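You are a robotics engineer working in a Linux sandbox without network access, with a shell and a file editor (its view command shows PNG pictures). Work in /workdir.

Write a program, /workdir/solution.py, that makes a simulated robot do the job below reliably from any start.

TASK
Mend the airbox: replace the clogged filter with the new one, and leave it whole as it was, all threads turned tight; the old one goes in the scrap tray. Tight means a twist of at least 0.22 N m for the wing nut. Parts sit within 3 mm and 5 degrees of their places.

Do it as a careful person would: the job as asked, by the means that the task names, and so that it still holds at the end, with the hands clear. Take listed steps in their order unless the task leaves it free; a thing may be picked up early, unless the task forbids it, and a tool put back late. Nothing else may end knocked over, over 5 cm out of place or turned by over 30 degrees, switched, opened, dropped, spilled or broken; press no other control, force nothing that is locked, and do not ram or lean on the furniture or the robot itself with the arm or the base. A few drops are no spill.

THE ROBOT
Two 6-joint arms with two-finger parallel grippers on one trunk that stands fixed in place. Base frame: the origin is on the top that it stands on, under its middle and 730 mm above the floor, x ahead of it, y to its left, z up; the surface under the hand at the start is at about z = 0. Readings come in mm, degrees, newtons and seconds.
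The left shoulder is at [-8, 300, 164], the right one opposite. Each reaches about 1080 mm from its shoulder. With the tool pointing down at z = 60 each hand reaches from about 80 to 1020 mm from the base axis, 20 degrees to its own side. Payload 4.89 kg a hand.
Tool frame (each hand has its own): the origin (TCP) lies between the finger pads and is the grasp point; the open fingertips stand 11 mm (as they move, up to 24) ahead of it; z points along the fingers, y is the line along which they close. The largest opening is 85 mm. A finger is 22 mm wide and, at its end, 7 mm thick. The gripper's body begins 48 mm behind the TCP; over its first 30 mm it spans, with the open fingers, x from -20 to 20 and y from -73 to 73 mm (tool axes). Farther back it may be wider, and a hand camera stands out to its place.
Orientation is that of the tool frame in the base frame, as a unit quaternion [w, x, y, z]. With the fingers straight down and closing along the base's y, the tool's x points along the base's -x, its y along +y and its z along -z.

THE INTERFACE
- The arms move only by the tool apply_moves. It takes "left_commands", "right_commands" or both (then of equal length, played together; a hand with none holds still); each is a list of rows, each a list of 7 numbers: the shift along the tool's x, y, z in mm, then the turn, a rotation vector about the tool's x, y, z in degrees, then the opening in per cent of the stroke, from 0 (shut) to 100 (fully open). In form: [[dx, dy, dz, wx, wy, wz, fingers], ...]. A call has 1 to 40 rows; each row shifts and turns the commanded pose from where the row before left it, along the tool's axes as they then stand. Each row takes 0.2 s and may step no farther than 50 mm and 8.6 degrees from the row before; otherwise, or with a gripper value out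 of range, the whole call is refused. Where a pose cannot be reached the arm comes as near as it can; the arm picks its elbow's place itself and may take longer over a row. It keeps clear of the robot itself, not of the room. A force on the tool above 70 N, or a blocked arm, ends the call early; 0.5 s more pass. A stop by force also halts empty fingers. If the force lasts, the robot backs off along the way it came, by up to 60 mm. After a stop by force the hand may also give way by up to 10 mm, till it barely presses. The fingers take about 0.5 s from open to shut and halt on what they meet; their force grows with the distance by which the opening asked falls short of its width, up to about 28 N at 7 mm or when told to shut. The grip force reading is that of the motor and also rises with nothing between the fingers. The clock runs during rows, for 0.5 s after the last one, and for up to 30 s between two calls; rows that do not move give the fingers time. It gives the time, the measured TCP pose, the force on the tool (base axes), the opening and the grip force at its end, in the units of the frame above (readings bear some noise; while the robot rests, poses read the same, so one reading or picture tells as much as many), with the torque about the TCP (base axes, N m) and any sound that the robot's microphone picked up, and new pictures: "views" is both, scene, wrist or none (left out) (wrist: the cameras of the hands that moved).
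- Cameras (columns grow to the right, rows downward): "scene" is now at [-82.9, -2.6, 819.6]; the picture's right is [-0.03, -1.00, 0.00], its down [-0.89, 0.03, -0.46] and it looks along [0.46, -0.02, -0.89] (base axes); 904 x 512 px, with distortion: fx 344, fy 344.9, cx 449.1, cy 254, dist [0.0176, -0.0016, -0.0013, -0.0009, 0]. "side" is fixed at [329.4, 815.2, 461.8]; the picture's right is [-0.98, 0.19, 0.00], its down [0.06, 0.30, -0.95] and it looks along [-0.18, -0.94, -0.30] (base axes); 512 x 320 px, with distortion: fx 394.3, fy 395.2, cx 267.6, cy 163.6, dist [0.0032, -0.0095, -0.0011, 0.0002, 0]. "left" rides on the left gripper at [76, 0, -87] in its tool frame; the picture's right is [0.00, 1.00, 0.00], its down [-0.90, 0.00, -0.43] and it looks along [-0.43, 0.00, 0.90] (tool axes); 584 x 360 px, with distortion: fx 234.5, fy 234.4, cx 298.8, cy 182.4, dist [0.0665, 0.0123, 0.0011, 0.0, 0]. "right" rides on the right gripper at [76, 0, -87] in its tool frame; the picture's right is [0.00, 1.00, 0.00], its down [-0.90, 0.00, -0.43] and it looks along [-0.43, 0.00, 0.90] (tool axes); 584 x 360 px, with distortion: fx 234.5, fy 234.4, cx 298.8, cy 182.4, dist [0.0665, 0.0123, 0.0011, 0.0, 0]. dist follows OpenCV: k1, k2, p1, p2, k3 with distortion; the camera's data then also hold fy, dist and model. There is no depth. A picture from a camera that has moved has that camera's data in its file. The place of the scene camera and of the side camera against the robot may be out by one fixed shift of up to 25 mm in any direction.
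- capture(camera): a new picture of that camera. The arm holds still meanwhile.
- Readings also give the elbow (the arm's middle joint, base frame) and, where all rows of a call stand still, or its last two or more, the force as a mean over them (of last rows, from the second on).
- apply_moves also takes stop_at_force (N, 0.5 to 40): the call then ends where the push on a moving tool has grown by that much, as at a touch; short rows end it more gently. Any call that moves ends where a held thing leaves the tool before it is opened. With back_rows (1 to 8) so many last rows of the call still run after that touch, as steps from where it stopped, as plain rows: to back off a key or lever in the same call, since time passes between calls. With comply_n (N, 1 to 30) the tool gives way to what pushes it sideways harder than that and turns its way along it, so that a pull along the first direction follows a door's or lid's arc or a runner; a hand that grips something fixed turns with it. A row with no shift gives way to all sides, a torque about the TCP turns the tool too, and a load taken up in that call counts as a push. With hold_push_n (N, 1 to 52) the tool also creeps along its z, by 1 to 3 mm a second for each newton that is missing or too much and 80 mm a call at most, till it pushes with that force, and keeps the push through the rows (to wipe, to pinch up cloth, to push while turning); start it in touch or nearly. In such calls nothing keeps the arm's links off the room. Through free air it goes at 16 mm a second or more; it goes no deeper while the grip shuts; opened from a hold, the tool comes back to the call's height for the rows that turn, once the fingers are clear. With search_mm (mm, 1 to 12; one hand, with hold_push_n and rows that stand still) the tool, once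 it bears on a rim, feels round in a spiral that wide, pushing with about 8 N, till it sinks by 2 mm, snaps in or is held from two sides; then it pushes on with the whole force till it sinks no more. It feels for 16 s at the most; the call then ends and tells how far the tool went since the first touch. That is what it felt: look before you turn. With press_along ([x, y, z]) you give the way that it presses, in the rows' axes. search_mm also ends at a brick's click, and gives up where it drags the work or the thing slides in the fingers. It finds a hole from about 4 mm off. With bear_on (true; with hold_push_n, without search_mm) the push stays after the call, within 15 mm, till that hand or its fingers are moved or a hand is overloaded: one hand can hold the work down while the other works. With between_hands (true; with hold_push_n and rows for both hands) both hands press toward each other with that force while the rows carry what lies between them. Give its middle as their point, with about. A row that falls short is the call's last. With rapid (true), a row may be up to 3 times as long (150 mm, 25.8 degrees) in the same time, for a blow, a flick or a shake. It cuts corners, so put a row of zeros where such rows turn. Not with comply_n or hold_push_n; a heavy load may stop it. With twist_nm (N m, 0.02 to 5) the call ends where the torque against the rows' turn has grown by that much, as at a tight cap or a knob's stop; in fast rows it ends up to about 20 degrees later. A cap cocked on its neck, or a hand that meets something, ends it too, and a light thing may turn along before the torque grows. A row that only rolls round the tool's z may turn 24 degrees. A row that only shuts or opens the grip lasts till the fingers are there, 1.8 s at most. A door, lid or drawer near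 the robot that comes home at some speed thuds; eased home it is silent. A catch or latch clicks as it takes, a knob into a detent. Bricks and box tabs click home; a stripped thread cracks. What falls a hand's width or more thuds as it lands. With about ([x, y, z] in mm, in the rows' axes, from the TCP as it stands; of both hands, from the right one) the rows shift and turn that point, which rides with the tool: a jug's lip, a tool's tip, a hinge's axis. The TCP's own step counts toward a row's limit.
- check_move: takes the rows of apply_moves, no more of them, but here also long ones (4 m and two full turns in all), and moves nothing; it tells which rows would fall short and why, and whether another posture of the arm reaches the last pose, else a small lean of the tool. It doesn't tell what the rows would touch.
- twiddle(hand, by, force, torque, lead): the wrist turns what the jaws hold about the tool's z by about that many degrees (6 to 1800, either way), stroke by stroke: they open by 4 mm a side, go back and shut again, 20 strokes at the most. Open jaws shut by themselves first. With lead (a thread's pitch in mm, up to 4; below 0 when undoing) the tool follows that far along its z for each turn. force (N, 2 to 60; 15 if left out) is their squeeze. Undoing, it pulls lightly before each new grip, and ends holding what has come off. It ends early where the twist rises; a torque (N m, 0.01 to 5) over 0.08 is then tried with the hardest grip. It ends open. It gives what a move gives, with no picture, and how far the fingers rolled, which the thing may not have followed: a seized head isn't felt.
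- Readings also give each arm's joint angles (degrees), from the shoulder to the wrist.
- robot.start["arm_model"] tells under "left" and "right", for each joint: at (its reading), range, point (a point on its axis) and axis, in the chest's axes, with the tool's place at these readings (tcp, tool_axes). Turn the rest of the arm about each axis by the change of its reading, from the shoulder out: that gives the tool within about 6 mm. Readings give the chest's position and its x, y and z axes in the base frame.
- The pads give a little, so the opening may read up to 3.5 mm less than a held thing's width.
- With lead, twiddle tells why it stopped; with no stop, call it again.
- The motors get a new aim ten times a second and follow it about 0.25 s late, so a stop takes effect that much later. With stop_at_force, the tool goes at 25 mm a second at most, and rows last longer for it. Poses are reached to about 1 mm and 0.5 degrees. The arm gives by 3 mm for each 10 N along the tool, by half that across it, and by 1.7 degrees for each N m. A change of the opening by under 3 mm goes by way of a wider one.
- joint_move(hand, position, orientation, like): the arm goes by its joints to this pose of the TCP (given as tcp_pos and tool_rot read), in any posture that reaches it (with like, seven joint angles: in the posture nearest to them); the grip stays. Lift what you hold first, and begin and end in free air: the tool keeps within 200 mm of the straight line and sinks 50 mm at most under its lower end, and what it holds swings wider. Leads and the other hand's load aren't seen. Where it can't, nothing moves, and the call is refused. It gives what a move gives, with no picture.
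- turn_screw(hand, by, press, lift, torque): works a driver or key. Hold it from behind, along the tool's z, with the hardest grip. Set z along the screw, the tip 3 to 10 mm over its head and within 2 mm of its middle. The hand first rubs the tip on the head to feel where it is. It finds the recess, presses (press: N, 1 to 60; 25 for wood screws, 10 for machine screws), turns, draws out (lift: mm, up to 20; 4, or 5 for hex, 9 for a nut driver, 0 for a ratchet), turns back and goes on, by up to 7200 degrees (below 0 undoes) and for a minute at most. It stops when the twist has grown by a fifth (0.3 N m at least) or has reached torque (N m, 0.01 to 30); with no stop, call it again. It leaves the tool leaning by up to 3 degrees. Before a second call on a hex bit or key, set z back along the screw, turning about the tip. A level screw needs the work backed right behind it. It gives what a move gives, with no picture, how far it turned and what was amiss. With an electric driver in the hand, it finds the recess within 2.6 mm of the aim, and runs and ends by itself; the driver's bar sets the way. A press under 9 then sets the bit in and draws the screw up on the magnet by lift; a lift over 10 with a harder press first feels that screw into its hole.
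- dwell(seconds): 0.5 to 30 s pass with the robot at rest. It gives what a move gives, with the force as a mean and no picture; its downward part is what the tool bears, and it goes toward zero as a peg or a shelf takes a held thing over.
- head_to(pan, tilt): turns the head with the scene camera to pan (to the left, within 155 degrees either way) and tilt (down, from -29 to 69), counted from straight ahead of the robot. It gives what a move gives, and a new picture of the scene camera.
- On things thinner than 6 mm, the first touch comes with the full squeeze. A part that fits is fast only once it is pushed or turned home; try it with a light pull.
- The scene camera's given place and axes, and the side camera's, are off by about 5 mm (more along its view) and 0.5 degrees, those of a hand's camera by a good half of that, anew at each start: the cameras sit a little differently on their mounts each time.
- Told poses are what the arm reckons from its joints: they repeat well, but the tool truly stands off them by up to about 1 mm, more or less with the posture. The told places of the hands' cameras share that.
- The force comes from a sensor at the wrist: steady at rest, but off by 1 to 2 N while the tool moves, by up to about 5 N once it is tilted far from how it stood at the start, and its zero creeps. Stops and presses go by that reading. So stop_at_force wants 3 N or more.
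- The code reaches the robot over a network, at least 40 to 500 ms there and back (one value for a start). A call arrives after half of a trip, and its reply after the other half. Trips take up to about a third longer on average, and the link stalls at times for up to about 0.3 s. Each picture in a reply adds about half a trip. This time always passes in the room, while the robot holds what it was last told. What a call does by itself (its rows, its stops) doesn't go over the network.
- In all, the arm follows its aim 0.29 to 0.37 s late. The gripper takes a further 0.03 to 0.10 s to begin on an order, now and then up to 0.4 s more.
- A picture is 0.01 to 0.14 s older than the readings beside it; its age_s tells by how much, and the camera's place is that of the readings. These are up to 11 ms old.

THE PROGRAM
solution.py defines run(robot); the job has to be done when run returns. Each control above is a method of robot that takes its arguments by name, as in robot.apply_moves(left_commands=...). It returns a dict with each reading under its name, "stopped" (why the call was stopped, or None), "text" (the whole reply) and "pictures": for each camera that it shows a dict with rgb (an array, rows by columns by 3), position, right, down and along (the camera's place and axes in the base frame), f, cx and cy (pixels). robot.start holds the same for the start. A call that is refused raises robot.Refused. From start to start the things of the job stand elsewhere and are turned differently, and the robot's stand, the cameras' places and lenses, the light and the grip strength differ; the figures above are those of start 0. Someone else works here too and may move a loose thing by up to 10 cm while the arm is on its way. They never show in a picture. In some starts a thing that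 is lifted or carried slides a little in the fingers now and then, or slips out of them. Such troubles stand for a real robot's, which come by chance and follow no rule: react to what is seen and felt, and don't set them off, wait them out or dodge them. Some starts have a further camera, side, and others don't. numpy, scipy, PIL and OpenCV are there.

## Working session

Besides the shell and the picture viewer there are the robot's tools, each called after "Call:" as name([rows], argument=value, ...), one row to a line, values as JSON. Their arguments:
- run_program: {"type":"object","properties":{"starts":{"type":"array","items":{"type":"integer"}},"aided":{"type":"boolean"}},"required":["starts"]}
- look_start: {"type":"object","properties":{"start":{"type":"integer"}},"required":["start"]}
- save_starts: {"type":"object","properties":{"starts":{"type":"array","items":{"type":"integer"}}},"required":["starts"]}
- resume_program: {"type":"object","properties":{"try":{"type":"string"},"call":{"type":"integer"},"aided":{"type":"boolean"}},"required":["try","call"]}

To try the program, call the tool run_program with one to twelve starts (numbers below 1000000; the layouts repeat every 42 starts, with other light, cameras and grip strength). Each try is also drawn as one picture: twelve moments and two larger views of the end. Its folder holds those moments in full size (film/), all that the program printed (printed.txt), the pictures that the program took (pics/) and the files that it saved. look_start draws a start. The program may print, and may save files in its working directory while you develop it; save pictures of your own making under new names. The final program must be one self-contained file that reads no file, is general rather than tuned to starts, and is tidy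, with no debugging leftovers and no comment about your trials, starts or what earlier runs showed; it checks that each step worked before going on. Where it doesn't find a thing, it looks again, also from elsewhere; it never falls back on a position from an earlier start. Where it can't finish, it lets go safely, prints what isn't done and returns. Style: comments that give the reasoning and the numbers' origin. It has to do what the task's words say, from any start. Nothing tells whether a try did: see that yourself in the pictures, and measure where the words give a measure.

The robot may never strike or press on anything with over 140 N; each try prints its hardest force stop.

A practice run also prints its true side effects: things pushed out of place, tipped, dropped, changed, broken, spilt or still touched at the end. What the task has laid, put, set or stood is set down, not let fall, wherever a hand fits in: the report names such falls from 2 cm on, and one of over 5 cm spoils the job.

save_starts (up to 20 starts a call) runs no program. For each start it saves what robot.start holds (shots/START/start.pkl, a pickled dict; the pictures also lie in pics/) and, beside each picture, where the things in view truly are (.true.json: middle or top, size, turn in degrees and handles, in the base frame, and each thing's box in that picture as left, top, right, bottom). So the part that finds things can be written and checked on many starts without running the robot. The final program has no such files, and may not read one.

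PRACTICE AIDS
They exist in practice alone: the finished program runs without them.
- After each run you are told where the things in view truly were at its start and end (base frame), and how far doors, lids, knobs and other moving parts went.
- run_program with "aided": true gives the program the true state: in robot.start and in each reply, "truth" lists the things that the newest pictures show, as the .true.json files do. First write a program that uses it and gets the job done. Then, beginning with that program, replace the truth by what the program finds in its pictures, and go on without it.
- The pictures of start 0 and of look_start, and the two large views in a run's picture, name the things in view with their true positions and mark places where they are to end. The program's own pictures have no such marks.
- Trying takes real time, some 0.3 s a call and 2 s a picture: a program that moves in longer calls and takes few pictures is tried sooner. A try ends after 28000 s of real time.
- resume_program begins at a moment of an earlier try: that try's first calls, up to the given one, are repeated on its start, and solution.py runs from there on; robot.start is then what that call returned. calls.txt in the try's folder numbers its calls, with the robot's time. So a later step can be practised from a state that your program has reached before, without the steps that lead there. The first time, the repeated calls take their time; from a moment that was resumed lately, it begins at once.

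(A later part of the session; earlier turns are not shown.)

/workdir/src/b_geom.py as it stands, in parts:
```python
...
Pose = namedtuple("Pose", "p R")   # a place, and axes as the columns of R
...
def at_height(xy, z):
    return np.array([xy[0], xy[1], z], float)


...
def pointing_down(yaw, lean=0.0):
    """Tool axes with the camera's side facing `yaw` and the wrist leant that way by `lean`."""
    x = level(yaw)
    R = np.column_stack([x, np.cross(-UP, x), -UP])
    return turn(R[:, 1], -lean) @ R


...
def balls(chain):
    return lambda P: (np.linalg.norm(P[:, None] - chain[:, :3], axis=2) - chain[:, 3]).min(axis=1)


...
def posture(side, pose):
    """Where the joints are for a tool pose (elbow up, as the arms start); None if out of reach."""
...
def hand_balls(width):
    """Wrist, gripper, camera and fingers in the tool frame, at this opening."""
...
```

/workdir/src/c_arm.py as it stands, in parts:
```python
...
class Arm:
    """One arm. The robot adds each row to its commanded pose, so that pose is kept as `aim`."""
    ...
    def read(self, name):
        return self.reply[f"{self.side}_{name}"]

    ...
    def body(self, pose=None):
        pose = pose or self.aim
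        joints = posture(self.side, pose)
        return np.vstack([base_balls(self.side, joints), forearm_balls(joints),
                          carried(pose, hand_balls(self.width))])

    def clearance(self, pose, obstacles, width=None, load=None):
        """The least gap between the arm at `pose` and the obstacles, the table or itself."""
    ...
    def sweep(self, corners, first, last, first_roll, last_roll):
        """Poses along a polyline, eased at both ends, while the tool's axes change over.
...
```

```bash
cd /workdir && cat build.py && cat src/a_head.py src/b_geom.py
```

```text
import sys,glob
parts=sorted(glob.glob('src/[a-y]_*.py'))
s=''.join(open(p).read() for p in parts)
for extra in sys.argv[1:]: s+='\n\n'+open(extra).read()
open('solution.py','w').write(s)
"""Change the airbox filter.

The arm on the scrap tray's side does the work; the other one folds out of its way.
Order: wing nut off, cover off, clogged filter into the tray, new filter on, cover on,
wing nut on and tight. Lengths are in mm, angles in degrees, forces in N, all in the
base frame, whose z = 0 is the table top.
"""
import math
from collections import namedtuple

import cv2
import numpy as np
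from scipy import ndimage
from scipy.optimize import least_squares
from scipy.spatial.transform import Rotation

UP = np.array([0.0, 0.0, 1.0])

# The parts' measured sizes.
SEAT_Z = 78.0                      # floor of the dish on which filter and cover stand
STUD_TOP = 169.0                   # the M6 stud through them, pitch 1 mm
COVER_R, COVER_H = 43.0, 86.0
BOSS_R, BOSS_H = 19.0, 14.0        # the knob on the cover: the cover itself is too wide to grip
FILTER_R, FILTER_H = 27.5, 66.0
NUT_R, NUT_H, HUB_H = 19.0, 19.0, 10.0
TRAY_SIZE, TRAY_FLOOR = (160.0, 130.0, 30.0), 4.0
LEAFLET_SIZE = (420.0, 193.0, 265.0)
COVER_TOP = SEAT_Z + COVER_H


class Trouble(Exception):
    """A step failed and cannot be put right."""


# ---------------------------------------------------------------------------- geometry

Pose = namedtuple("Pose", "p R")   # a place, and axes as the columns of R


def unit(v):
    return v / np.linalg.norm(v)


def wrap(angle, period=360.0):
    return (angle + period / 2) % period - period / 2


def level(heading):
    """The horizontal unit vector with this heading."""
    return np.array([math.cos(math.radians(heading)), math.sin(math.radians(heading)), 0.0])


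def heading_of(v):
    return math.degrees(math.atan2(v[1], v[0]))


def turn(axis, angle):
    return Rotation.from_rotvec(np.asarray(axis, float) * angle, degrees=True).as_matrix()


def at_height(xy, z):
    return np.array([xy[0], xy[1], z], float)


def apart(a, b):
    """Distance as seen from above."""
    return math.hypot(a[0] - b[0], a[1] - b[1])


def pointing_down(yaw, lean=0.0):
    """Tool axes with the camera's side facing `yaw` and the wrist leant that way by `lean`."""
    x = level(yaw)
    R = np.column_stack([x, np.cross(-UP, x), -UP])
    return turn(R[:, 1], -lean) @ R


def raised(pose, dz):
    return Pose(pose.p + dz * UP, pose.R)


def backed_off(pose, distance):
    return Pose(pose.p - distance * pose.R[:, 2], pose.R)


# Obstacles are functions that give the distance of each of some points.

def post(xy, radius, top):
    def distance(P):
        out, over = np.hypot(P[:, 0] - xy[0], P[:, 1] - xy[1]) - radius, P[:, 2] - top
        return np.hypot(np.maximum(out, 0), np.maximum(over, 0)) + np.minimum(np.maximum(out, over), 0)
    return distance


def balls(chain):
    return lambda P: (np.linalg.norm(P[:, None] - chain[:, :3], axis=2) - chain[:, 3]).min(axis=1)


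def rod(a, b, radius):
    """A capsule as a chain of balls (rows of x, y, z, radius)."""
    count = 2 + int(np.linalg.norm(np.subtract(b, a)) / (0.7 * radius))
    return np.column_stack([np.linspace(a, b, count), np.full(count, radius)])


# The robot's links, from robot.start["arm_model"]; both arms are alike but mirrored.
MIRROR = {"left": -1.0, "right": 1.0}
SHOULDER = {side: np.array([60.0, -420.0 * m, 164.0]) for side, m in MIRROR.items()}
UPPER_ARM, FOREARM, WRIST_LINK, WRIST_TO_TCP = 425.0, 392.0, 100.0, 242.0
UPPER_ARM_OFFSET, FOREARM_OFFSET, TOOL_OFFSET = 138.0, 7.0, 134.0   # inward of the base axis
ROLL_LIMIT = 171.0                 # the last joint's 175, less a margin
# The head's mast: foot, bracket, pole and head, a little larger than they look.
MAST = np.vstack([rod([0, 0, 0], [0, 0, 50], 55), rod([-70, 0, 105], [45, 0, 105], 32),
                  rod([0, 0, 100], [-160, 0, 720], 28), [[-140, 0, 810, 110]]])

Posture = namedtuple("Posture", "heading inward elbow knuckle wrist roll")


def fingertip(width):
    """How far the tips lead the TCP: 57 mm links swing them from 11 (open) to 24 mm (shut)."""
    return 24.0 - 57.15 + math.sqrt(57.15 ** 2 - (width / 2 - 6.0) ** 2)


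def wrist_frame(side, p, axis):
    """The arm's heading, its inward normal and the wrist link's direction for a tool axis."""
    m = MIRROR[side]
    reach = p - WRIST_TO_TCP * axis - SHOULDER[side]
    swing = math.asin(TOOL_OFFSET / max(math.hypot(reach[0], reach[1]), TOOL_OFFSET))
    heading = heading_of(reach) - m * math.degrees(swing)
    inward = level(heading + 90.0 * m)
    return heading, inward, m * np.cross(axis, inward)


def posture(side, pose):
    """Where the joints are for a tool pose (elbow up, as the arms start); None if out of reach."""
    axis, shoulder = pose.R[:, 2], SHOULDER[side]
    wrist = pose.p - WRIST_TO_TCP * axis
    heading, inward, link = wrist_frame(side, pose.p, axis)
    if apart(wrist, shoulder) < TOOL_OFFSET + 20 or np.linalg.norm(link) < 0.4:
        return None                # next to the base axis' or the wrist's singularity
    link = unit(link)
    knuckle = wrist - WRIST_LINK * link
    out, up = (knuckle - shoulder) @ level(heading), knuckle[2] - shoulder[2]
    span = math.hypot(out, up)
    if not 135.0 < span < 808.0:   # the elbow stays 3 degrees off folded and 17 off straight
        return None
    lift = math.atan2(out, up) - math.acos((UPPER_ARM ** 2 + span ** 2 - FOREARM ** 2) / (2 * UPPER_ARM * span))
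    elbow = shoulder + UPPER_ARM * (math.sin(lift) * level(heading) + math.cos(lift) * UP)
    x = pose.R[:, 0]
    roll = math.degrees(math.atan2(np.cross(link, x) @ axis, -link @ x))
    return Posture(heading, inward, elbow, knuckle, wrist, roll)


def rolled_to(side, p, axis, roll):
    """The pose with this tool axis in which the last joint stands at `roll`."""
    x = turn(-axis, roll) @ -unit(wrist_frame(side, p, axis)[2])
    return Pose(p, np.column_stack([x, np.cross(axis, x), axis]))


def base_balls(side, joints):
    """The arm from its foot to the elbow; the radii are those of its housings."""
    shoulder, n = SHOULDER[side], joints.inward
    return np.vstack([rod(at_height(shoulder, 0), shoulder + 10 * UP, 64), [[*shoulder[:2], 0, 78]],
                      rod(shoulder, shoulder + 150 * n, 64),
                      rod(shoulder + UPPER_ARM_OFFSET * n, joints.elbow + UPPER_ARM_OFFSET * n, 54),
                      rod(joints.elbow + 150 * n, joints.elbow, 64)])


def forearm_balls(joints):
    n = joints.inward
    end = joints.knuckle + (FOREARM_OFFSET - TOOL_OFFSET) * n
    return np.vstack([rod(joints.elbow + FOREARM_OFFSET * n, end, 45), rod(end - 15 * n, joints.knuckle, 45),
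                      rod(joints.knuckle, joints.wrist, 45)])


def hand_balls(width):
    """Wrist, gripper, camera and fingers in the tool frame, at this opening."""
    parts = [rod([0, 0, -WRIST_TO_TCP - 15], [0, 0, -105], 41), rod([50, 0, -115], [84, 0, -100], 29),
             [[0, 0, -72, 24]]]
    tip = fingertip(width)
    for s in (1, -1):
        y = s * (width / 2 + 4)
        parts += [rod([6, y, tip - 6], [6, y, tip - 35], 6), rod([-6, y, tip - 6], [-6, y, tip - 35], 6),
                  rod([0, y + 8 * s, tip - 42], [0, s * (45 + 0.1 * width), -65], 17)]
    return np.vstack(parts)


def carried(pose, chain):
    """Balls given in the tool frame, in the base frame."""
    return np.column_stack([pose.p + chain[:, :3] @ pose.R.T, chain[:, 3]])


def gap(chain, obstacles):
    return min((obstacle(chain[:, :3]) - chain[:, 3]).min() for obstacle in obstacles)
```

```bash
cd /workdir && cat src/c_arm.py && cat aided.py
```

```text
# ---------------------------------------------------------------------------- moving an arm

STROKE = 85.0                      # the full opening
ROOM = 18.0                        # clearance wanted on the way: things are known to about 5 mm


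class Arm:
    """One arm. The robot adds each row to its commanded pose, so that pose is kept as `aim`."""

    def __init__(self, robot, side):
        self.robot, self.side = robot, side
        self.reply = robot.start
        self.aim = self.pose
        self.opening = min(self.width, STROKE)
        self.load = np.zeros((0, 4))        # what it holds, as balls in the tool frame

    def read(self, name):
        return self.reply[f"{self.side}_{name}"]

    @property
    def pose(self):
        w, x, y, z = self.read("tool_rot")
        return Pose(np.array(self.read("tcp_pos"), float), Rotation.from_quat([x, y, z, w]).as_matrix())

    @property
    def width(self):
        return self.read("grip_width")

    @property
    def force(self):
        return np.array(self.reply.get(f"{self.side}_mean force") or self.read("wrist_force"), float)

    @property
    def twist(self):
        return self.read("moment")[2]

    @property
    def roll(self):
        return -MIRROR[self.side] * self.read("joint angles")[6]

    def follow(self, path, rest=0, **options):
        """Go through the poses, one a row, and rest for some rows. True if nothing stopped it."""
        path = list(path)
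        path += [path[-1] if path else self.aim] * rest
        percent = min(100.0, 100.0 * self.opening / STROKE)
        for first in range(0, len(path), 40):
            start, rows = self.aim, []
            for pose in path[first:first + 40]:
                shift = self.aim.R.T @ (pose.p - self.aim.p)
                spin = Rotation.from_matrix(self.aim.R.T @ pose.R).as_rotvec(degrees=True)
                rows.append([round(float(v), 4) for v in (*shift, *spin, percent)])
                self.aim = pose
            self.reply = self.robot.apply_moves(**{f"{self.side}_commands": rows}, **options)
            stop = self.reply["stopped"] or ""
            if "row's line" in stop:        # the aim was cut back along the straight way
                way = unit(self.aim.p - start.p + 1e-9)
                self.aim = Pose(start.p + way * ((self.pose.p - start.p) @ way), self.aim.R)
            elif stop or "hold_push_n" in options:
                self.aim = self.pose
            if stop:
                return False
        return True

    def line(self, goal, step, spin_step=8.0):
        """Poses on the straight way from the aim to `goal`."""
        start = self.aim
        spin = Rotation.from_matrix(goal.R @ start.R.T).as_rotvec(degrees=True)
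        count = math.ceil(max(np.linalg.norm(goal.p - start.p) / step, np.linalg.norm(spin) / spin_step, 1e-6))
        return [Pose(start.p + (goal.p - start.p) * t, turn(spin, t) @ start.R)
                for t in np.arange(1, count + 1) / count]

    def shift(self, goal, step=15.0, rest=0):
        if not self.follow(self.line(goal, step), rest):
            raise Trouble(f"the {self.side} arm was stopped: {self.reply['stopped']}")

    def feel(self, goal, step, force=3.0):
        """Go straight toward `goal` till something is touched. True if it was.

        The stop comes 0.3 s late and the arm gives 3 mm for 10 N, so each mm of `step`
        adds some 5 N to the touch.
        """
        return not self.follow(self.line(goal, step), stop_at_force=force)

    def settle(self, goal, within=0.45):
        """Shift to `goal` in free air and take out what is left, by the measured pose."""
        self.shift(goal)
        for _ in range(4):
            if (apart(self.pose.p, goal.p) < within and abs(self.pose.p[2] - goal.p[2]) < 1.0
                    and Rotation.from_matrix(self.pose.R @ goal.R.T).magnitude() < math.radians(0.6)):
                return
            # The joints stick within 0.7 mm of their aim: step off, then come back corrected.
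            self.aim = self.pose
            self.follow([backed_off(goal, 1.5)] + self.line(goal, 15.0)[-1:])

    def set_fingers(self, opening):
        self.opening = opening
        self.follow([], rest=4)             # they take 0.5 s and may start 0.5 s late

    def spin(self, angle, rise=0.0, step=22.5, rest=0, **options):
        """Roll about the vertical, anticlockwise from above, and rise meanwhile."""
        if rise:
            step = min(step, 8.5)           # only a pure roll may take 24 degrees a row
        start, count = self.aim, math.ceil(abs(angle) / step)
        return self.follow([Pose(start.p + rise * t * UP, turn(UP, angle * t) @ start.R)
                            for t in np.arange(1, count + 1) / count], rest, **options)

    def body(self, pose=None):
        pose = pose or self.aim
        joints = posture(self.side, pose)
        return np.vstack([base_balls(self.side, joints), forearm_balls(joints),
                          carried(pose, hand_balls(self.width))])

    def clearance(self, pose, obstacles, width=None, load=None):
        """The least gap between the arm at `pose` and the obstacles, the table or itself."""
        joints = posture(self.side, pose)
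        if joints is None or abs(joints.roll) > ROLL_LIMIT + 2:
            return -1000.0
        width = max(self.opening, self.width) if width is None else width
        hand = carried(pose, np.vstack([hand_balls(width), self.load if load is None else load]))
        base, forearm = base_balls(self.side, joints), forearm_balls(joints)
        bulky = np.vstack([forearm, hand[hand[:, 3] > 20][:len(hand_balls(width)[:, 3] > 20)]])
        return min(gap(np.vstack([base, forearm, hand]), obstacles), gap(hand, [balls(base)]),
                   (bulky[:, 2] - bulky[:, 3]).min() + ROOM)

    def route(self, goal, obstacles):
        """Up, across and down, as low and as direct as the obstacles allow; None if no way is free."""
        start = self.aim
        ends = posture(self.side, start), posture(self.side, goal)
        if None in ends:
            return None
        # A tight start or goal may be as tight on the way, but nothing more.
        room = min(ROOM, self.clearance(start, obstacles) - 2, self.clearance(goal, obstacles) - 2)
        if room < -ROOM:
            return None
        middle = (start.p + goal.p) / 2
        detours = [[]] + [[middle + distance * level(heading)]
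                          for distance in (80, 160) for heading in range(0, 360, 45)]
        lowest = max(start.p[2], goal.p[2])
        for via in detours:
            for height in np.arange(lowest, max(lowest, 450.0) + 1, 30.0):
                corners = [at_height(p, height) for p in (start.p, *via, goal.p)]
                path = self.sweep([start.p, corners[0]], start.R, start.R, ends[0].roll, ends[0].roll)
                path += self.sweep(corners, start.R, goal.R, ends[0].roll, ends[1].roll)
                path += self.sweep([corners[-1], goal.p], goal.R, goal.R, ends[1].roll, ends[1].roll)
                if all(self.clearance(pose, obstacles) >= room for pose in path):
                    return path
        return None

    def sweep(self, corners, first, last, first_roll, last_roll):
        """Poses along a polyline, eased at both ends, while the tool's axes change over.

        The last joint's angle is what is blended, so that it never meets its limit.
        """
        marks = np.cumsum([0] + [np.linalg.norm(b - a) for a, b in zip(corners, corners[1:])])
        swing = math.degrees(Rotation.from_matrix(last @ first.T).magnitude())
        if marks[-1] < 1e-3 and swing < 1e-3 and abs(last_roll - first_roll) < 1:
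            return []
        count = math.ceil(max(marks[-1] / 28.0, 1))
        while True:
            path = [Pose(corners[0], first)]
            for i in range(1, count + 1):
                t = i / count - 0.5 * math.sin(2 * math.pi * i / count) / (2 * math.pi)
                p = np.array([np.interp(t * marks[-1], marks, c) for c in np.transpose(corners)])
                if first is last:
                    path.append(Pose(p, first))
                else:
                    axis = unit(first[:, 2] * (1 - t) + last[:, 2] * t)
                    path.append(rolled_to(self.side, p, axis, first_roll + t * (last_roll - first_roll)))
            worst = max(Rotation.from_matrix(b.R @ a.R.T).magnitude() for a, b in zip(path, path[1:]))
            if math.degrees(worst) < 8.4 or count > 80:
                return path[1:]
            count = math.ceil(count * math.degrees(worst) / 8.3)

    def travel(self, goal, obstacles):
        path = self.route(goal, obstacles)
        if path is None:
            raise Trouble(f"the {self.side} arm has no free way to {np.round(goal.p)}")
        if not self.follow(path) or np.linalg.norm(self.pose.p - goal.p) > 6:
            raise Trouble(f"the {self.side} arm did not get to {np.round(goal.p)}: {self.reply['stopped']}")

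    def folded(self, heading):
        """Bolt upright, camera inward: nothing then stands out much farther than the shoulder does."""
        p = SHOULDER[self.side] + 100 * level(heading) + TOOL_OFFSET * level(heading + 90 * MIRROR[self.side])
        return rolled_to(self.side, at_height(p, 725.0), -UP, 0.0)


import pickle
np.set_printoptions(precision=1,suppress=True,linewidth=200)
NAMES={'new filter':'filter','airbox cover':'cover','wing nut':'nut','clogged filter':'old','leaflet':'leaflet','scrap tray':'tray'}
def box(centre,yaw,size):
    R=turn(UP,yaw)
    def distance(P):
        d=np.abs((P-at_height(centre,size[2]/2))@R)-np.array(size)/2
        return np.linalg.norm(np.maximum(d,0),axis=1)+np.minimum(d.max(axis=1),0)
    return distance
def stand(centre,yaw):
    whole=box(centre,yaw,LEAFLET_SIZE);front=level(yaw-90)
    n=unit(front*265+UP*150);foot=at_height(centre,0)+front*96.5
    return lambda P: np.maximum(whole(P),(P-foot)@n)
def drum(radius,z0,z1):
    ring=np.array([level(h)*(radius-7) for h in range(0,360,45)])
    return np.vstack([np.column_stack([ring+z*UP,np.full(8,9.)]) for z in np.linspace(z0+7,z1-7,3)])
class Job:
    def __init__(s,robot):
        s.robot=robot;s.arms={k:Arm(robot,k) for k in MIRROR};s.T={};s.log=[('start',robot.start,None)];s.note(robot.start);s.away=set()
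    def note(s,r):
        for t in r.get('truth') or []:
            n=NAMES[t['name']];c=np.array(t.get('centre',t.get('top')),float)
            if n=='tray' and 'top' not in t: continue
            s.T[n]=(c,t['yaw'],t.get('tilt',0),t.get('foot_top_z'))
    def snap(s,tag,cam=None,arm=None):
        arm=arm or s.arm
        r=s.robot.capture(camera=cam or arm.side);s.note(r)
        s.log.append((tag,r,dict(side=arm.side,p=arm.pose.p,R=arm.pose.R,w=arm.width)))
        return r
    def save(s): pickle.dump(s.log,open('log.pkl','wb'))
    def inhand(s,name,tag):
        r=s.snap(f'{tag} {name}');c,yaw,tilt,_=s.T[name];P=s.arm.pose
        seen=any(NAMES[t['name']]==name for t in r['truth'])
        print(f'  {tag} {name} t={s.arm.reply["t"]} off',P.R.T@(c-P.p),'yaw',round(wrap(yaw-heading_of(P.R[:,0]))),'tilt',tilt,'w',s.arm.width,'' if seen else 'UNSEEN')
        if s.arm.width<1.5:
            s.snap('lost','scene');print('LOST',s.T[name]);s.arm.load=np.zeros((0,4));s.arm.set_fingers(85);s.snap('lost')
            print(s.T[name])
            raise Trouble('lost')
    def obstacles(s,without=()):
        o=[balls(MAST),balls(s.idle.body()),post(s.stud,75,75)]
        if 'airbox' not in without:o.append(post(s.stud,48,185))
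        if 'leaflet' in s.T:o.append(stand(*s.T['leaflet'][:2]))
        if 'tray' not in without:o.append(box(*s.T['tray'][:2],TRAY_SIZE))
        for n,r,h in (('filter',28,66),('cover',43,86),('nut',19,19),('old',28,70)):
            if n in s.away and n not in without:o.append(post(s.T[n][0],r,h))
        return o
    def survey(s):
        for a in sorted(s.arms.values(),key=lambda a:abs(a.pose.p[1])):
            other=[b for b in s.arms.values() if b is not a][0];o=[balls(MAST),balls(other.body())]
            p=np.array([420,-230*MIRROR[a.side],480.])
            a.travel(rolled_to(a.side,p,-UP,0),o);a.travel(rolled_to(a.side,p,-UP,165*MIRROR[a.side]),o)
        for a in s.arms.values(): s.snap('survey',arm=a)
        for c in ('scene','side'):
            if c in s.robot.start['pictures']: s.snap('survey',c,a)
        s.stud=s.T['cover'][0].copy()
        s.arm,s.idle=(s.arms['left'],s.arms['right']) if s.T['tray'][0][1]>s.stud[1] else (s.arms['right'],s.arms['left'])
        s.away={'filter'}
    def grasps(s,p,yaws,o,width):
        best=[(min(40,s.arm.clearance(Pose(p,pointing_down(y)),o,width),s.arm.clearance(Pose(p+60*UP,pointing_down(y)),o,width)),y) for y in yaws]
        best=[(c-abs(posture(s.arm.side,Pose(p,pointing_down(y))).roll)*.02,y) for c,y in best if c>-500]
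        return max(best) if best else (-1000,0)
    def fold(s,p=None):
        a=s.idle;m=MIRROR[a.side]
        if a.aim.p[2]<700:
            h=posture(a.side,a.aim).heading
            a.travel(a.folded(h),[balls(MAST),balls(s.arm.body())])
        h0=posture(a.side,a.aim).heading;keep=a.aim;res=[]
        for h in np.arange(h0*m,-150,-10)*m:
            a.aim=a.folded(h)
            c=min(35,a.clearance(a.aim,[post(s.stud,115,330)],0) ,*([s.grasps(p,range(0,360,15),[balls(a.body())],80)[0]+3] if p is not None else []))
            res.append((c-abs(h-h0)*.02,h))
        c,h=max(res);a.aim=keep
        if abs(h-h0)>1:
            ok=a.follow([a.folded(x) for x in np.linspace(h0,h,int(abs(h-h0)/6)+2)[1:]])
            print('fold',round(h0),round(h),round(c),ok,a.reply['stopped'],a.read('joint angles'))
    def spot(s,name,r,tcp_z):
        best=[]
        o=s.obstacles()
        for x in np.arange(-240,241,20):
            for y in np.arange(-240,241,20):
                p=s.stud+[x,y,0];p[2]=0
                if math.hypot(x,y)<105+r or p[0]<60 or (p[0]>300 if s.stud[0]<300 else p[0]>500): continue
                free=min(f(p[None]+10*UP)[0] for f in o+[balls(s.arm.body()[:8])])-r
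                best.append((min(free,50)-math.hypot(x,y)*.1,p))
        best.sort(key=lambda b:-b[0])
        for sc,p in best:
            c,y=s.grasps(at_height(p,tcp_z),range(0,360,30),o,60)
            if c>15: print('spot',name,p,round(sc),round(c),y);return p,y
    def putdown(s,name,pose,without=(),opening=None):
        a=s.arm;a.travel(raised(pose,45),s.obstacles(without+(name,)));s.inhand(name,'over')
        a.shift(raised(pose,20));t=a.feel(raised(pose,-6),1.0);print('  touch',name,t,a.pose.p[2]-pose.p[2])
        a.set_fingers(opening);a.load=np.zeros((0,4));a.shift(raised(a.aim,60));s.away.add(name);s.snap('down '+name);print('  down',name,s.T[name])
    def pick(s,name,z,opening,yaws):
        a=s.arm
        for k in range(4):
            p=at_height(s.T[name][0],z)
            if name=='filter': s.fold(p)
            c,y=s.grasps(p,yaws(),s.obstacles((name,)),opening);print('grasp',name,p,round(c),y,s.T[name][2])
            g=Pose(p,pointing_down(y));a.opening=opening
            a.travel(raised(g,60),s.obstacles());s.snap('hover '+name)
            if apart(s.T[name][0],p)>2: print('MOVED at hover',name,s.T[name]);continue
            a.settle(raised(g,30));t=a.feel(g,4,5);s.snap('around '+name)
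            if t or apart(s.T[name][0],p)>2: print('MOVED low',t,name,s.T[name]);a.shift(raised(g,60));continue
            a.settle(g);a.set_fingers(0);s.away.discard(name);s.inhand(name,'shut');a.shift(raised(a.aim,40));s.inhand(name,'lift');return
    def lift(s,name,z,opening,R,height):
        a=s.arm;g=Pose(at_height(s.stud,z),R);a.opening=opening
        a.travel(Pose(at_height(s.stud,235),R),s.obstacles());s.snap('hover '+name);a.settle(Pose(at_height(s.stud,z+30),R));t=a.feel(g,4,5);s.snap('around '+name);a.settle(g);a.set_fingers(0);s.inhand(name,'shut')
        t2=a.feel(raised(a.aim,height),5,8);print('  lift',t,t2);s.inhand(name,'lift')
    def fit(s,name,R,z,meet):
        a=s.arm;a.travel(Pose(at_height(s.stud,z+112),R),s.obstacles());s.inhand(name,'over')
        P=a.pose;off=s.T[name][0]-P.p;tgt=s.stud-off*(np.abs(off)>1.3)
        a.settle(Pose(at_height(tgt,z+105),R));t=a.feel(Pose(at_height(tgt,z+meet+8),R),4,4);s.inhand(name,'half')
        a.settle(a.aim)
        t1=a.feel(Pose(at_height(tgt,z+meet-5),R),.5);print('  meet',t,t1,a.pose.p-at_height(s.stud,z))
        if t1: a.follow([],rest=10,hold_push_n=4,search_mm=4);print('  search',a.reply['stopped'],a.pose.p-at_height(s.stud,z))
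        else: a.feel(Pose(at_height(tgt,z-5),R),1.2);print('  seat',a.pose.p-at_height(s.stud,z))
        s.inhand(name,'seated');a.set_fingers(a.width+22);a.load=np.zeros((0,4));a.shift(Pose(at_height(a.aim.p,235),a.aim.R));s.snap('fitted '+name);print('  fitted',s.T[name])
    def run(s):
        s.survey();a=s.arm;s.fold()
        at=lambda z,roll:rolled_to(a.side,at_height(s.stud,z),-UP,roll)
        for z,roll in ((300,-90),(300,90),(215,90),(215,-90)):
            a.travel(at(z,roll),s.obstacles());s.snap('airbox')
        r0=wrap(posture(a.side,Pose(at_height(s.stud,190),pointing_down(s.T['nut'][1]))).roll+80,180)-80
        a.opening=47;a.travel(at(215,r0),s.obstacles());z=190.5;a.settle(at(z,r0));s.snap('around nut');ests=[]
        for k in range(16):
            f0=a.force[2];a.set_fingers(0);p0=a.pose.p
            if k%3==0:s.snap('stroke')
            a.spin(90-a.roll,rest=3);p1=a.pose.p;f1=a.force
            if k: ests.append((p0+p1)/2)
            a.shift(raised(a.aim,2.5),rest=3);f=a.force[2]-f0
            if k<2 or f>-4.5: print(' stroke',k,p0,p1,f1,round(f,1),round(a.pose.p[2]-p1[2],1),a.width)
            if f>-2: break
            a.shift(raised(a.aim,-2));z+=.5;a.set_fingers(47);a.spin(-180)
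            if ests: s.stud=np.mean(ests[-4:],axis=0)
            a.settle(at(z,-90))
        print('stud',s.stud,s.T['cover'][0]);a.spin(75,rise=1.5);t=a.feel(raised(a.aim,10),1,4);s.inhand('nut','lift');a.shift(raised(a.aim,25))
        a.load=np.array([[0,0,18,9.],[12,0,12,8],[-12,0,12,8]])
        pc,yc=s.spot('cover',43,96.5);s.T['cover']=(pc,0,0,0);s.away.add('cover')
        p,y=s.spot('nut',30,27);s.away.discard('cover');s.putdown('nut',Pose(at_height(p,27),pointing_down(y)),opening=35)
        Rc=at(200,0).R
        s.lift('cover',174.5,62,Rc,112);a.load=drum(43,24,96.5)
        s.putdown('cover',Pose(at_height(pc,96.5),pointing_down(yc)),opening=62)
        s.lift('old',144,80,Rc,112);a.load=drum(28,0,66)
        c,yaw=s.T['tray'][:2];p=c+25*unit((c-SHOULDER[a.side])*[1,1,0]);cl,y=s.grasps(at_height(p,70),range(0,360,30),s.obstacles(('tray',)),75);print('tray',p,cl,y)
        s.putdown('old',Pose(at_height(p,70),pointing_down(y)),('tray',),opening=75)
        s.pick('filter',66,80,lambda:range(0,360,15));a.load=drum(28,0,66);s.fit('filter',Rc,144,26.5)
        s.pick('cover',96.5,62,lambda:[yc]);a.load=drum(43,24,96.5);s.fit('cover',Rc,174.5,13)
        s.pick('nut',26.5,35,lambda:[s.T['nut'][1],s.T['nut'][1]+180]);a.load=np.array([[0,0,18,9.],[12,0,12,8],[-12,0,12,8]])
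        a.travel(at(235,90),s.obstacles());s.inhand('nut','over');a.settle(at(203,90));s.inhand('nut','near')
        t=a.feel(at(188,90),.3);print('  nut touch',t,a.pose.p,a.force);z=a.pose.p[2];s.inhand('nut','touch')
        a.shift(raised(a.aim,-.7));a.spin(-180,rest=3);f1=a.force[2];a.shift(raised(a.aim,2),rest=3);print('  pull',f1,a.force);s.inhand('nut','engaged');a.shift(raised(a.aim,-2))
        for k in range(14):
            z=max(z-.5,191);a.set_fingers(47);a.spin(90-a.roll);a.settle(at(z,90));m0=a.twist;a.set_fingers(0)
            if not a.spin(-180,step=15,twist_nm=.12): print('  seated',k,a.roll,a.twist,a.reply['stopped']);break
        for k in range(20):
            if a.twist-m0>.4 or a.roll<-165: break
            a.spin(-5,rest=3)
        print('tight',k,a.twist-m0,a.roll);a.set_fingers(47);a.shift(raised(a.aim,40));s.snap('end');print(s.T)
def run(robot):
    j=Job(robot)
    try: j.run()
    except Trouble as e: print('TROUBLE',e)
    finally: j.save()
```

```bash
cd /workdir && python3 - <<'E'
s=open('src/c_arm.py').read()
s=s.replace("""        lowest = max(start.p[2], goal.p[2])
        for via in detours:
            for height in np.arange(lowest, max(lowest, 450.0) + 1, 30.0):
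                corners = [at_height(p, height) for p in (start.p, *via, goal.p)]
""","""        for via in detours:
            for height in np.arange(min(max(start.p[2], goal.p[2]), CEILING), CEILING + 1, 30.0):
                corners = [at_height(start.p, max(start.p[2], height)), *(at_height(p, height) for p in via),
                           at_height(goal.p, max(goal.p[2], height))]
""")
s=s.replace("""ROOM = 18.0 ""","""CEILING = 450.0                    # at this height the held cover passes over everything on the table
ROOM = 18.0 """)
s=s.replace("""        bulky = np.vstack([forearm, hand[hand[:, 3] > 20][:len(hand_balls(width)[:, 3] > 20)]])
""","""        bulky = np.vstack([forearm, hand[hand[:, 3] > 20]])     # only fingers and load may near the table
""")
open('src/c_arm.py','w').write(s)
E
python3 build.py aided.py
```

```text
(no output)
```

Call:
run_program(starts=[4], aided=true)

```text
start 4: the program ran to its end; ended at 227 s after 113 calls; force stops 0; side effects: cleaner cover is still touched; picture: runs/020_start4/film.png
truly, at the start (base frame, mm): new filter middle [177.0, -366.0, 33.0], turned 10.0 degrees; airbox cover middle [130.0, -100.0, 121.0], turned -90.0 degrees; wing nut middle [130.0, -100.0, 174.0], turned -90.0 degrees; scrap tray top [140.0, 230.0, 4.0], turned -90.0 degrees; leaflet middle [447.0, -93.0, 133.0], turned -75.0 degrees
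truly, at the end (base frame, mm): new filter middle [177.0, -366.0, 33.0], turned 10.0 degrees; airbox cover middle [172.0, -142.0, 233.0], turned -108.0 degrees; wing nut middle [230.0, 20.0, 10.0], turned 90.0 degrees; clogged filter middle [130.0, -100.0, 111.0], turned -90.0 degrees; scrap tray top [140.0, 230.0, 4.0], turned -90.0 degrees; leaflet middle [447.0, -93.0, 133.0], turned -75.0 degrees
fold 9 -51 34 True None [-52.0, -10.4, 0.0, 21.5, 11.2, 89.9, -0.5]
 stroke 0 [ 130.  -100.3  190.8] [130.4 -99.5 191.5] [0.1 1.4 2.9] -2.8 0.0 12.4
 stroke 1 [130.1 -99.7 191.4] [129.6 -99.8 192. ] [-0.3  1.2  2.4] -3.1 0.0 12.4
 stroke 8 [ 129.9 -100.   194.7] [130.1 -99.8 195.1] [-0.4  1.4  3. ] -3.0 0.1 12.4
 stroke 9 [130.  -99.8 195.2] [ 129.6 -100.   195.6] [0.1 0.6 3.1] -0.1 1.5 12.4
stud [129.9 -99.9 194.2] [ 130. -100.  121.]
  lift nut t=187.9 off [-0.1  0.4 17.4] yaw 1 tilt 0 w 12.4 
spot cover [ 249.9 -219.9    0. ] 33 28 60
spot nut [229.9  20.1   0. ] 34 32 90
  over nut t=198.5 off [-0.1 -0.  17.2] yaw 0 tilt 0 w 12.4 
  touch nut True 0.0
  down nut (array([230.,  20.,  10.]), 90.0, 0, [0.0, 19.0])
  shut cover t=219.1 off [-0.4  0.2 53.5] yaw 158 tilt 0 w 37.2 
  lift False False
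  lift cover t=224.8 off [-0.4  0.1 53.8] yaw 158 tilt 0 w 37.2 
TROUBLE the left arm did not get to [ 250. -220.  142.]: None
```

```bash
cd /workdir && tail -5 runs/020_start4/calls.txt | cut -c1-600; python3 - <<'E'
import pickle
L=pickle.load(open('runs/020_start4/log.pkl','rb'))
print([l[0] for l in L])
E
ls runs/020_start4
```

```text
109 219.1 s apply_moves
110 219.3 s capture
111 224.8 s apply_moves
112 224.9 s capture
113 226.8 s apply_moves
['start', 'survey', 'survey', 'survey', 'survey', 'airbox', 'airbox', 'airbox', 'airbox', 'around nut', 'stroke', 'stroke', 'stroke', 'stroke', 'lift nut', 'over nut', 'down nut', 'hover cover', 'around cover', 'shut cover', 'lift cover']
calls.txt
film
film.png
log.pkl
pics
printed.txt
solution.py
```

View /workdir/runs/020_start4/film.png

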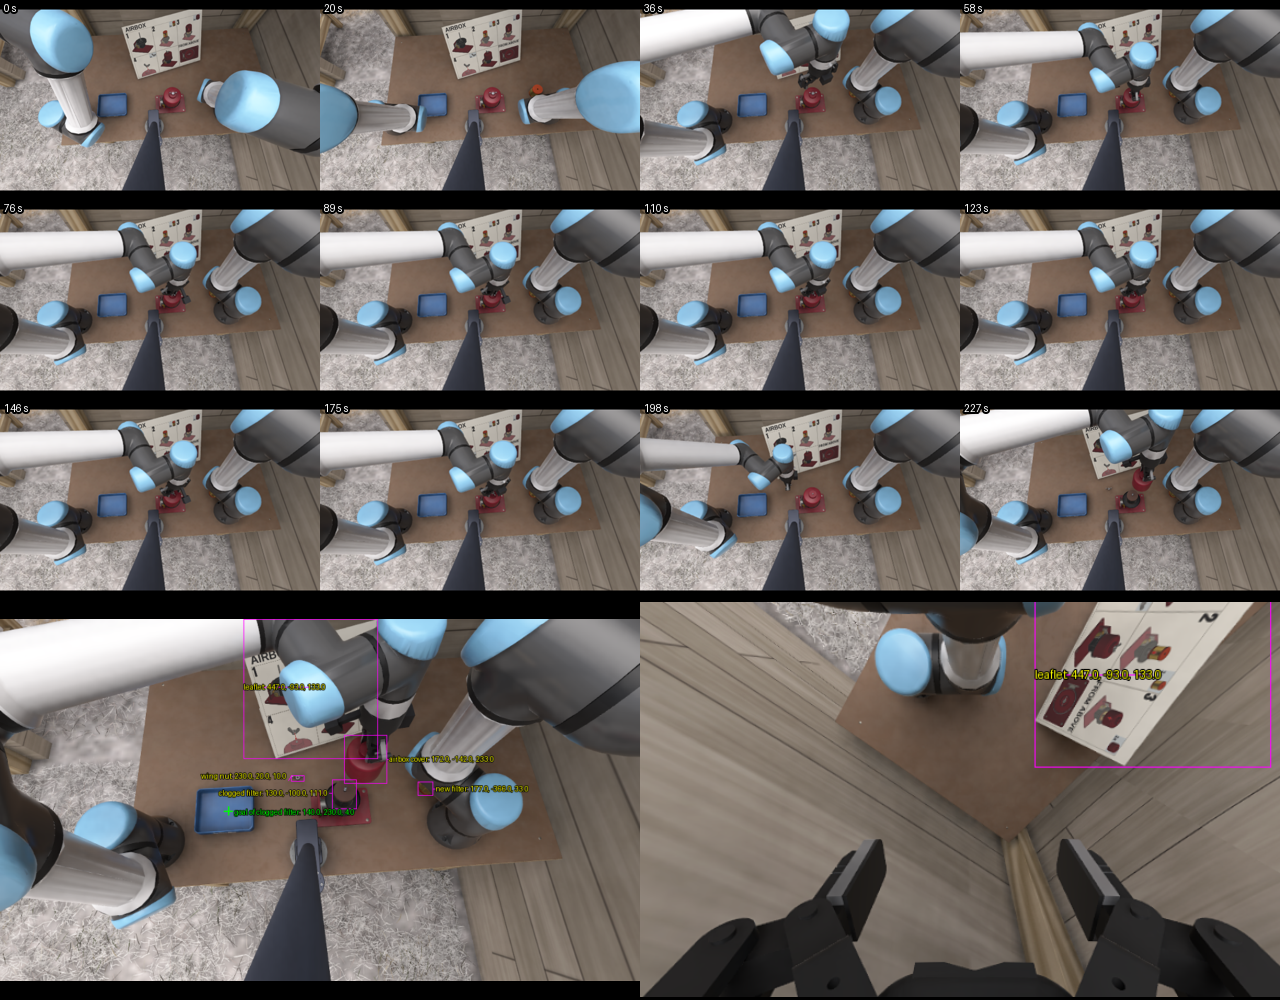

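```bash
cd /workdir && cat > x1.py <<'E'
np.set_printoptions(precision=1,suppress=True,linewidth=200)
def run(robot):
    a=Arm(robot,'left');b=Arm(robot,'right');a.opening=0
    print(robot.start['text'])
    for tgt in ([250,-220,286],[250,-140,286],[200,-220,286],[130,-220,286],[130,-260,286],[300,-100,300]):
        for yaw in (60,180,):
            g=Pose(np.array(tgt,float),pointing_down(yaw))
            path=a.sweep([a.aim.p,g.p],a.aim.R,g.R,posture('left',a.aim).roll,posture('left',g).roll)
            rows=[];cur=a.aim
            for p in path:
                rows.append([*map(float,cur.R.T@(p.p-cur.p)),*map(float,Rotation.from_matrix(cur.R.T@p.R).as_rotvec(degrees=True)),0]);cur=p
            r=robot.check_move(left_commands=rows[:40])
            print(tgt,yaw,[round(a.clearance(p,[balls(b.body())])) for p in path],r['text'])
E
python3 build.py x1.py
```

```text
(no output)
```

Call:
resume_program(try="020_start4", call=111)

```text
start 4: the program ran to its end; ended at 227 s after 12 calls; force stops 0; side effects: cleaner cover is still touched; picture: runs/021_start4/film.png
truly, at the start (base frame, mm): new filter middle [177.0, -366.0, 33.0], turned 10.0 degrees; airbox cover middle [130.0, -100.0, 121.0], turned -90.0 degrees; wing nut middle [130.0, -100.0, 174.0], turned -90.0 degrees; scrap tray top [140.0, 230.0, 4.0], turned -90.0 degrees; leaflet middle [447.0, -93.0, 133.0], turned -75.0 degrees
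truly, at the end (base frame, mm): new filter middle [177.0, -366.0, 33.0], turned 10.0 degrees; airbox cover middle [130.0, -100.0, 233.0], turned -90.0 degrees; wing nut middle [230.0, 20.0, 10.0], turned 90.0 degrees; clogged filter middle [130.0, -100.0, 111.0], turned -90.0 degrees; scrap tray top [140.0, 230.0, 4.0], turned -90.0 degrees; leaflet middle [447.0, -93.0, 133.0], turned -75.0 degrees; scrap tray middle [140.0, 230.0, 15.0], turned -90.0 degrees
80 [62, 57, 50, 42, 34, 27, 22, 19, 20, 22, 19, 10, 3] left hand would fall short: row 6, 7, 8, 9, 10, 11, 12, 13 (row 6: the arm would meet the other arm; short by 16.0 mm and 7.0 degrees; no clear posture reaches the last pose from here; it does with the tool turned by [-15.0, 0.0, 0.0] degrees about the base axes)
[250, -140, 286] 60 [65, 63, 60, 59, 59, 61, 64, 68, 71, 74] every row is in reach
[250, -140, 286] 180 [65, 64, 62, 60, 58, 59, 60, 63, 66, 69, 71, 74] every row is in reach
[200, -220, 286] 60 [61, 53, 42, 28, 14, 2, -6, -10, -12, -12] left hand would fall short: row 4, 5, 6, 7, 8, 9, 10 (row 4: the arm would meet the other arm; short by 6.0 mm and 2.0 degrees; no clear posture reaches the last pose from here; it does with the tool turned by [-13.0, 7.0, 0.0] degrees about the base axes)
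[200, -220, 286] 180 [62, 56, 47, 37, 26, 14, 4, -3, -8, -11, -12, -12] left hand would fall short: row 5, 6, 7, 8, 9, 10, 11, 12 (row 5: the arm would meet the other arm; short by 9.0 mm and 4.0 degrees; no clear posture reaches the last pose from here; it does with the tool turned by [-11.0, 11.0, 0.0] degrees about the base axes)
[130, -220, 286] 60 [61, 52, 41, 26, 9, -7, -21, -32, -39, -44] left hand would fall short: row 5, 6, 7, 8, 9, 10 (row 5: the arm would meet the other arm; short by 18.0 mm and 8.0 degrees; no clear posture reaches the last pose from here; it does with the tool turned by [-15.0, -26.0, 0.0] degrees about the base axes)
[130, -220, 286] 180 [62, 56, 47, 36, 23, 9, -5, -17, -27, -35, -40, -44] left hand would fall short: row 5, 6, 7, 8, 9, 10, 11, 12 (row 5: the arm would meet the other arm; short by 6.0 mm and 3.0 degrees; no clear posture reaches the last pose from here; it does with the tool turned by [-30.0, 0.0, 0.0] degrees about the base axes)
[130, -260, 286] 60 [59, 48, 32, 12, -10, -30, -47, -58, -66, -75] left hand would fall short: row 4, 5, 6, 7, 8, 9, 10 (row 4: the arm would meet the other arm; short by 17.0 mm and 6.0 degrees; no clear posture reaches the last pose from here)
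[130, -260, 286] 180 [60, 52, 40, 26, 9, -10, -27, -42, -53, -60, -68, -75] left hand would fall short: row 5, 6, 7, 8, 9, 10, 11, 12 (row 5: the arm would meet the other arm; short by 18.0 mm and 8.0 degrees; no clear posture reaches the last pose from here)
[300, -100, 300] 60 [67, 68, 70, 75, 84, 96, 108, 118, 126, 132] every row is in reach
[300, -100, 300] 180 [67, 67, 68, 70, 74, 80, 88, 98, 107, 115, 122, 128, 130] every row is in reach
```

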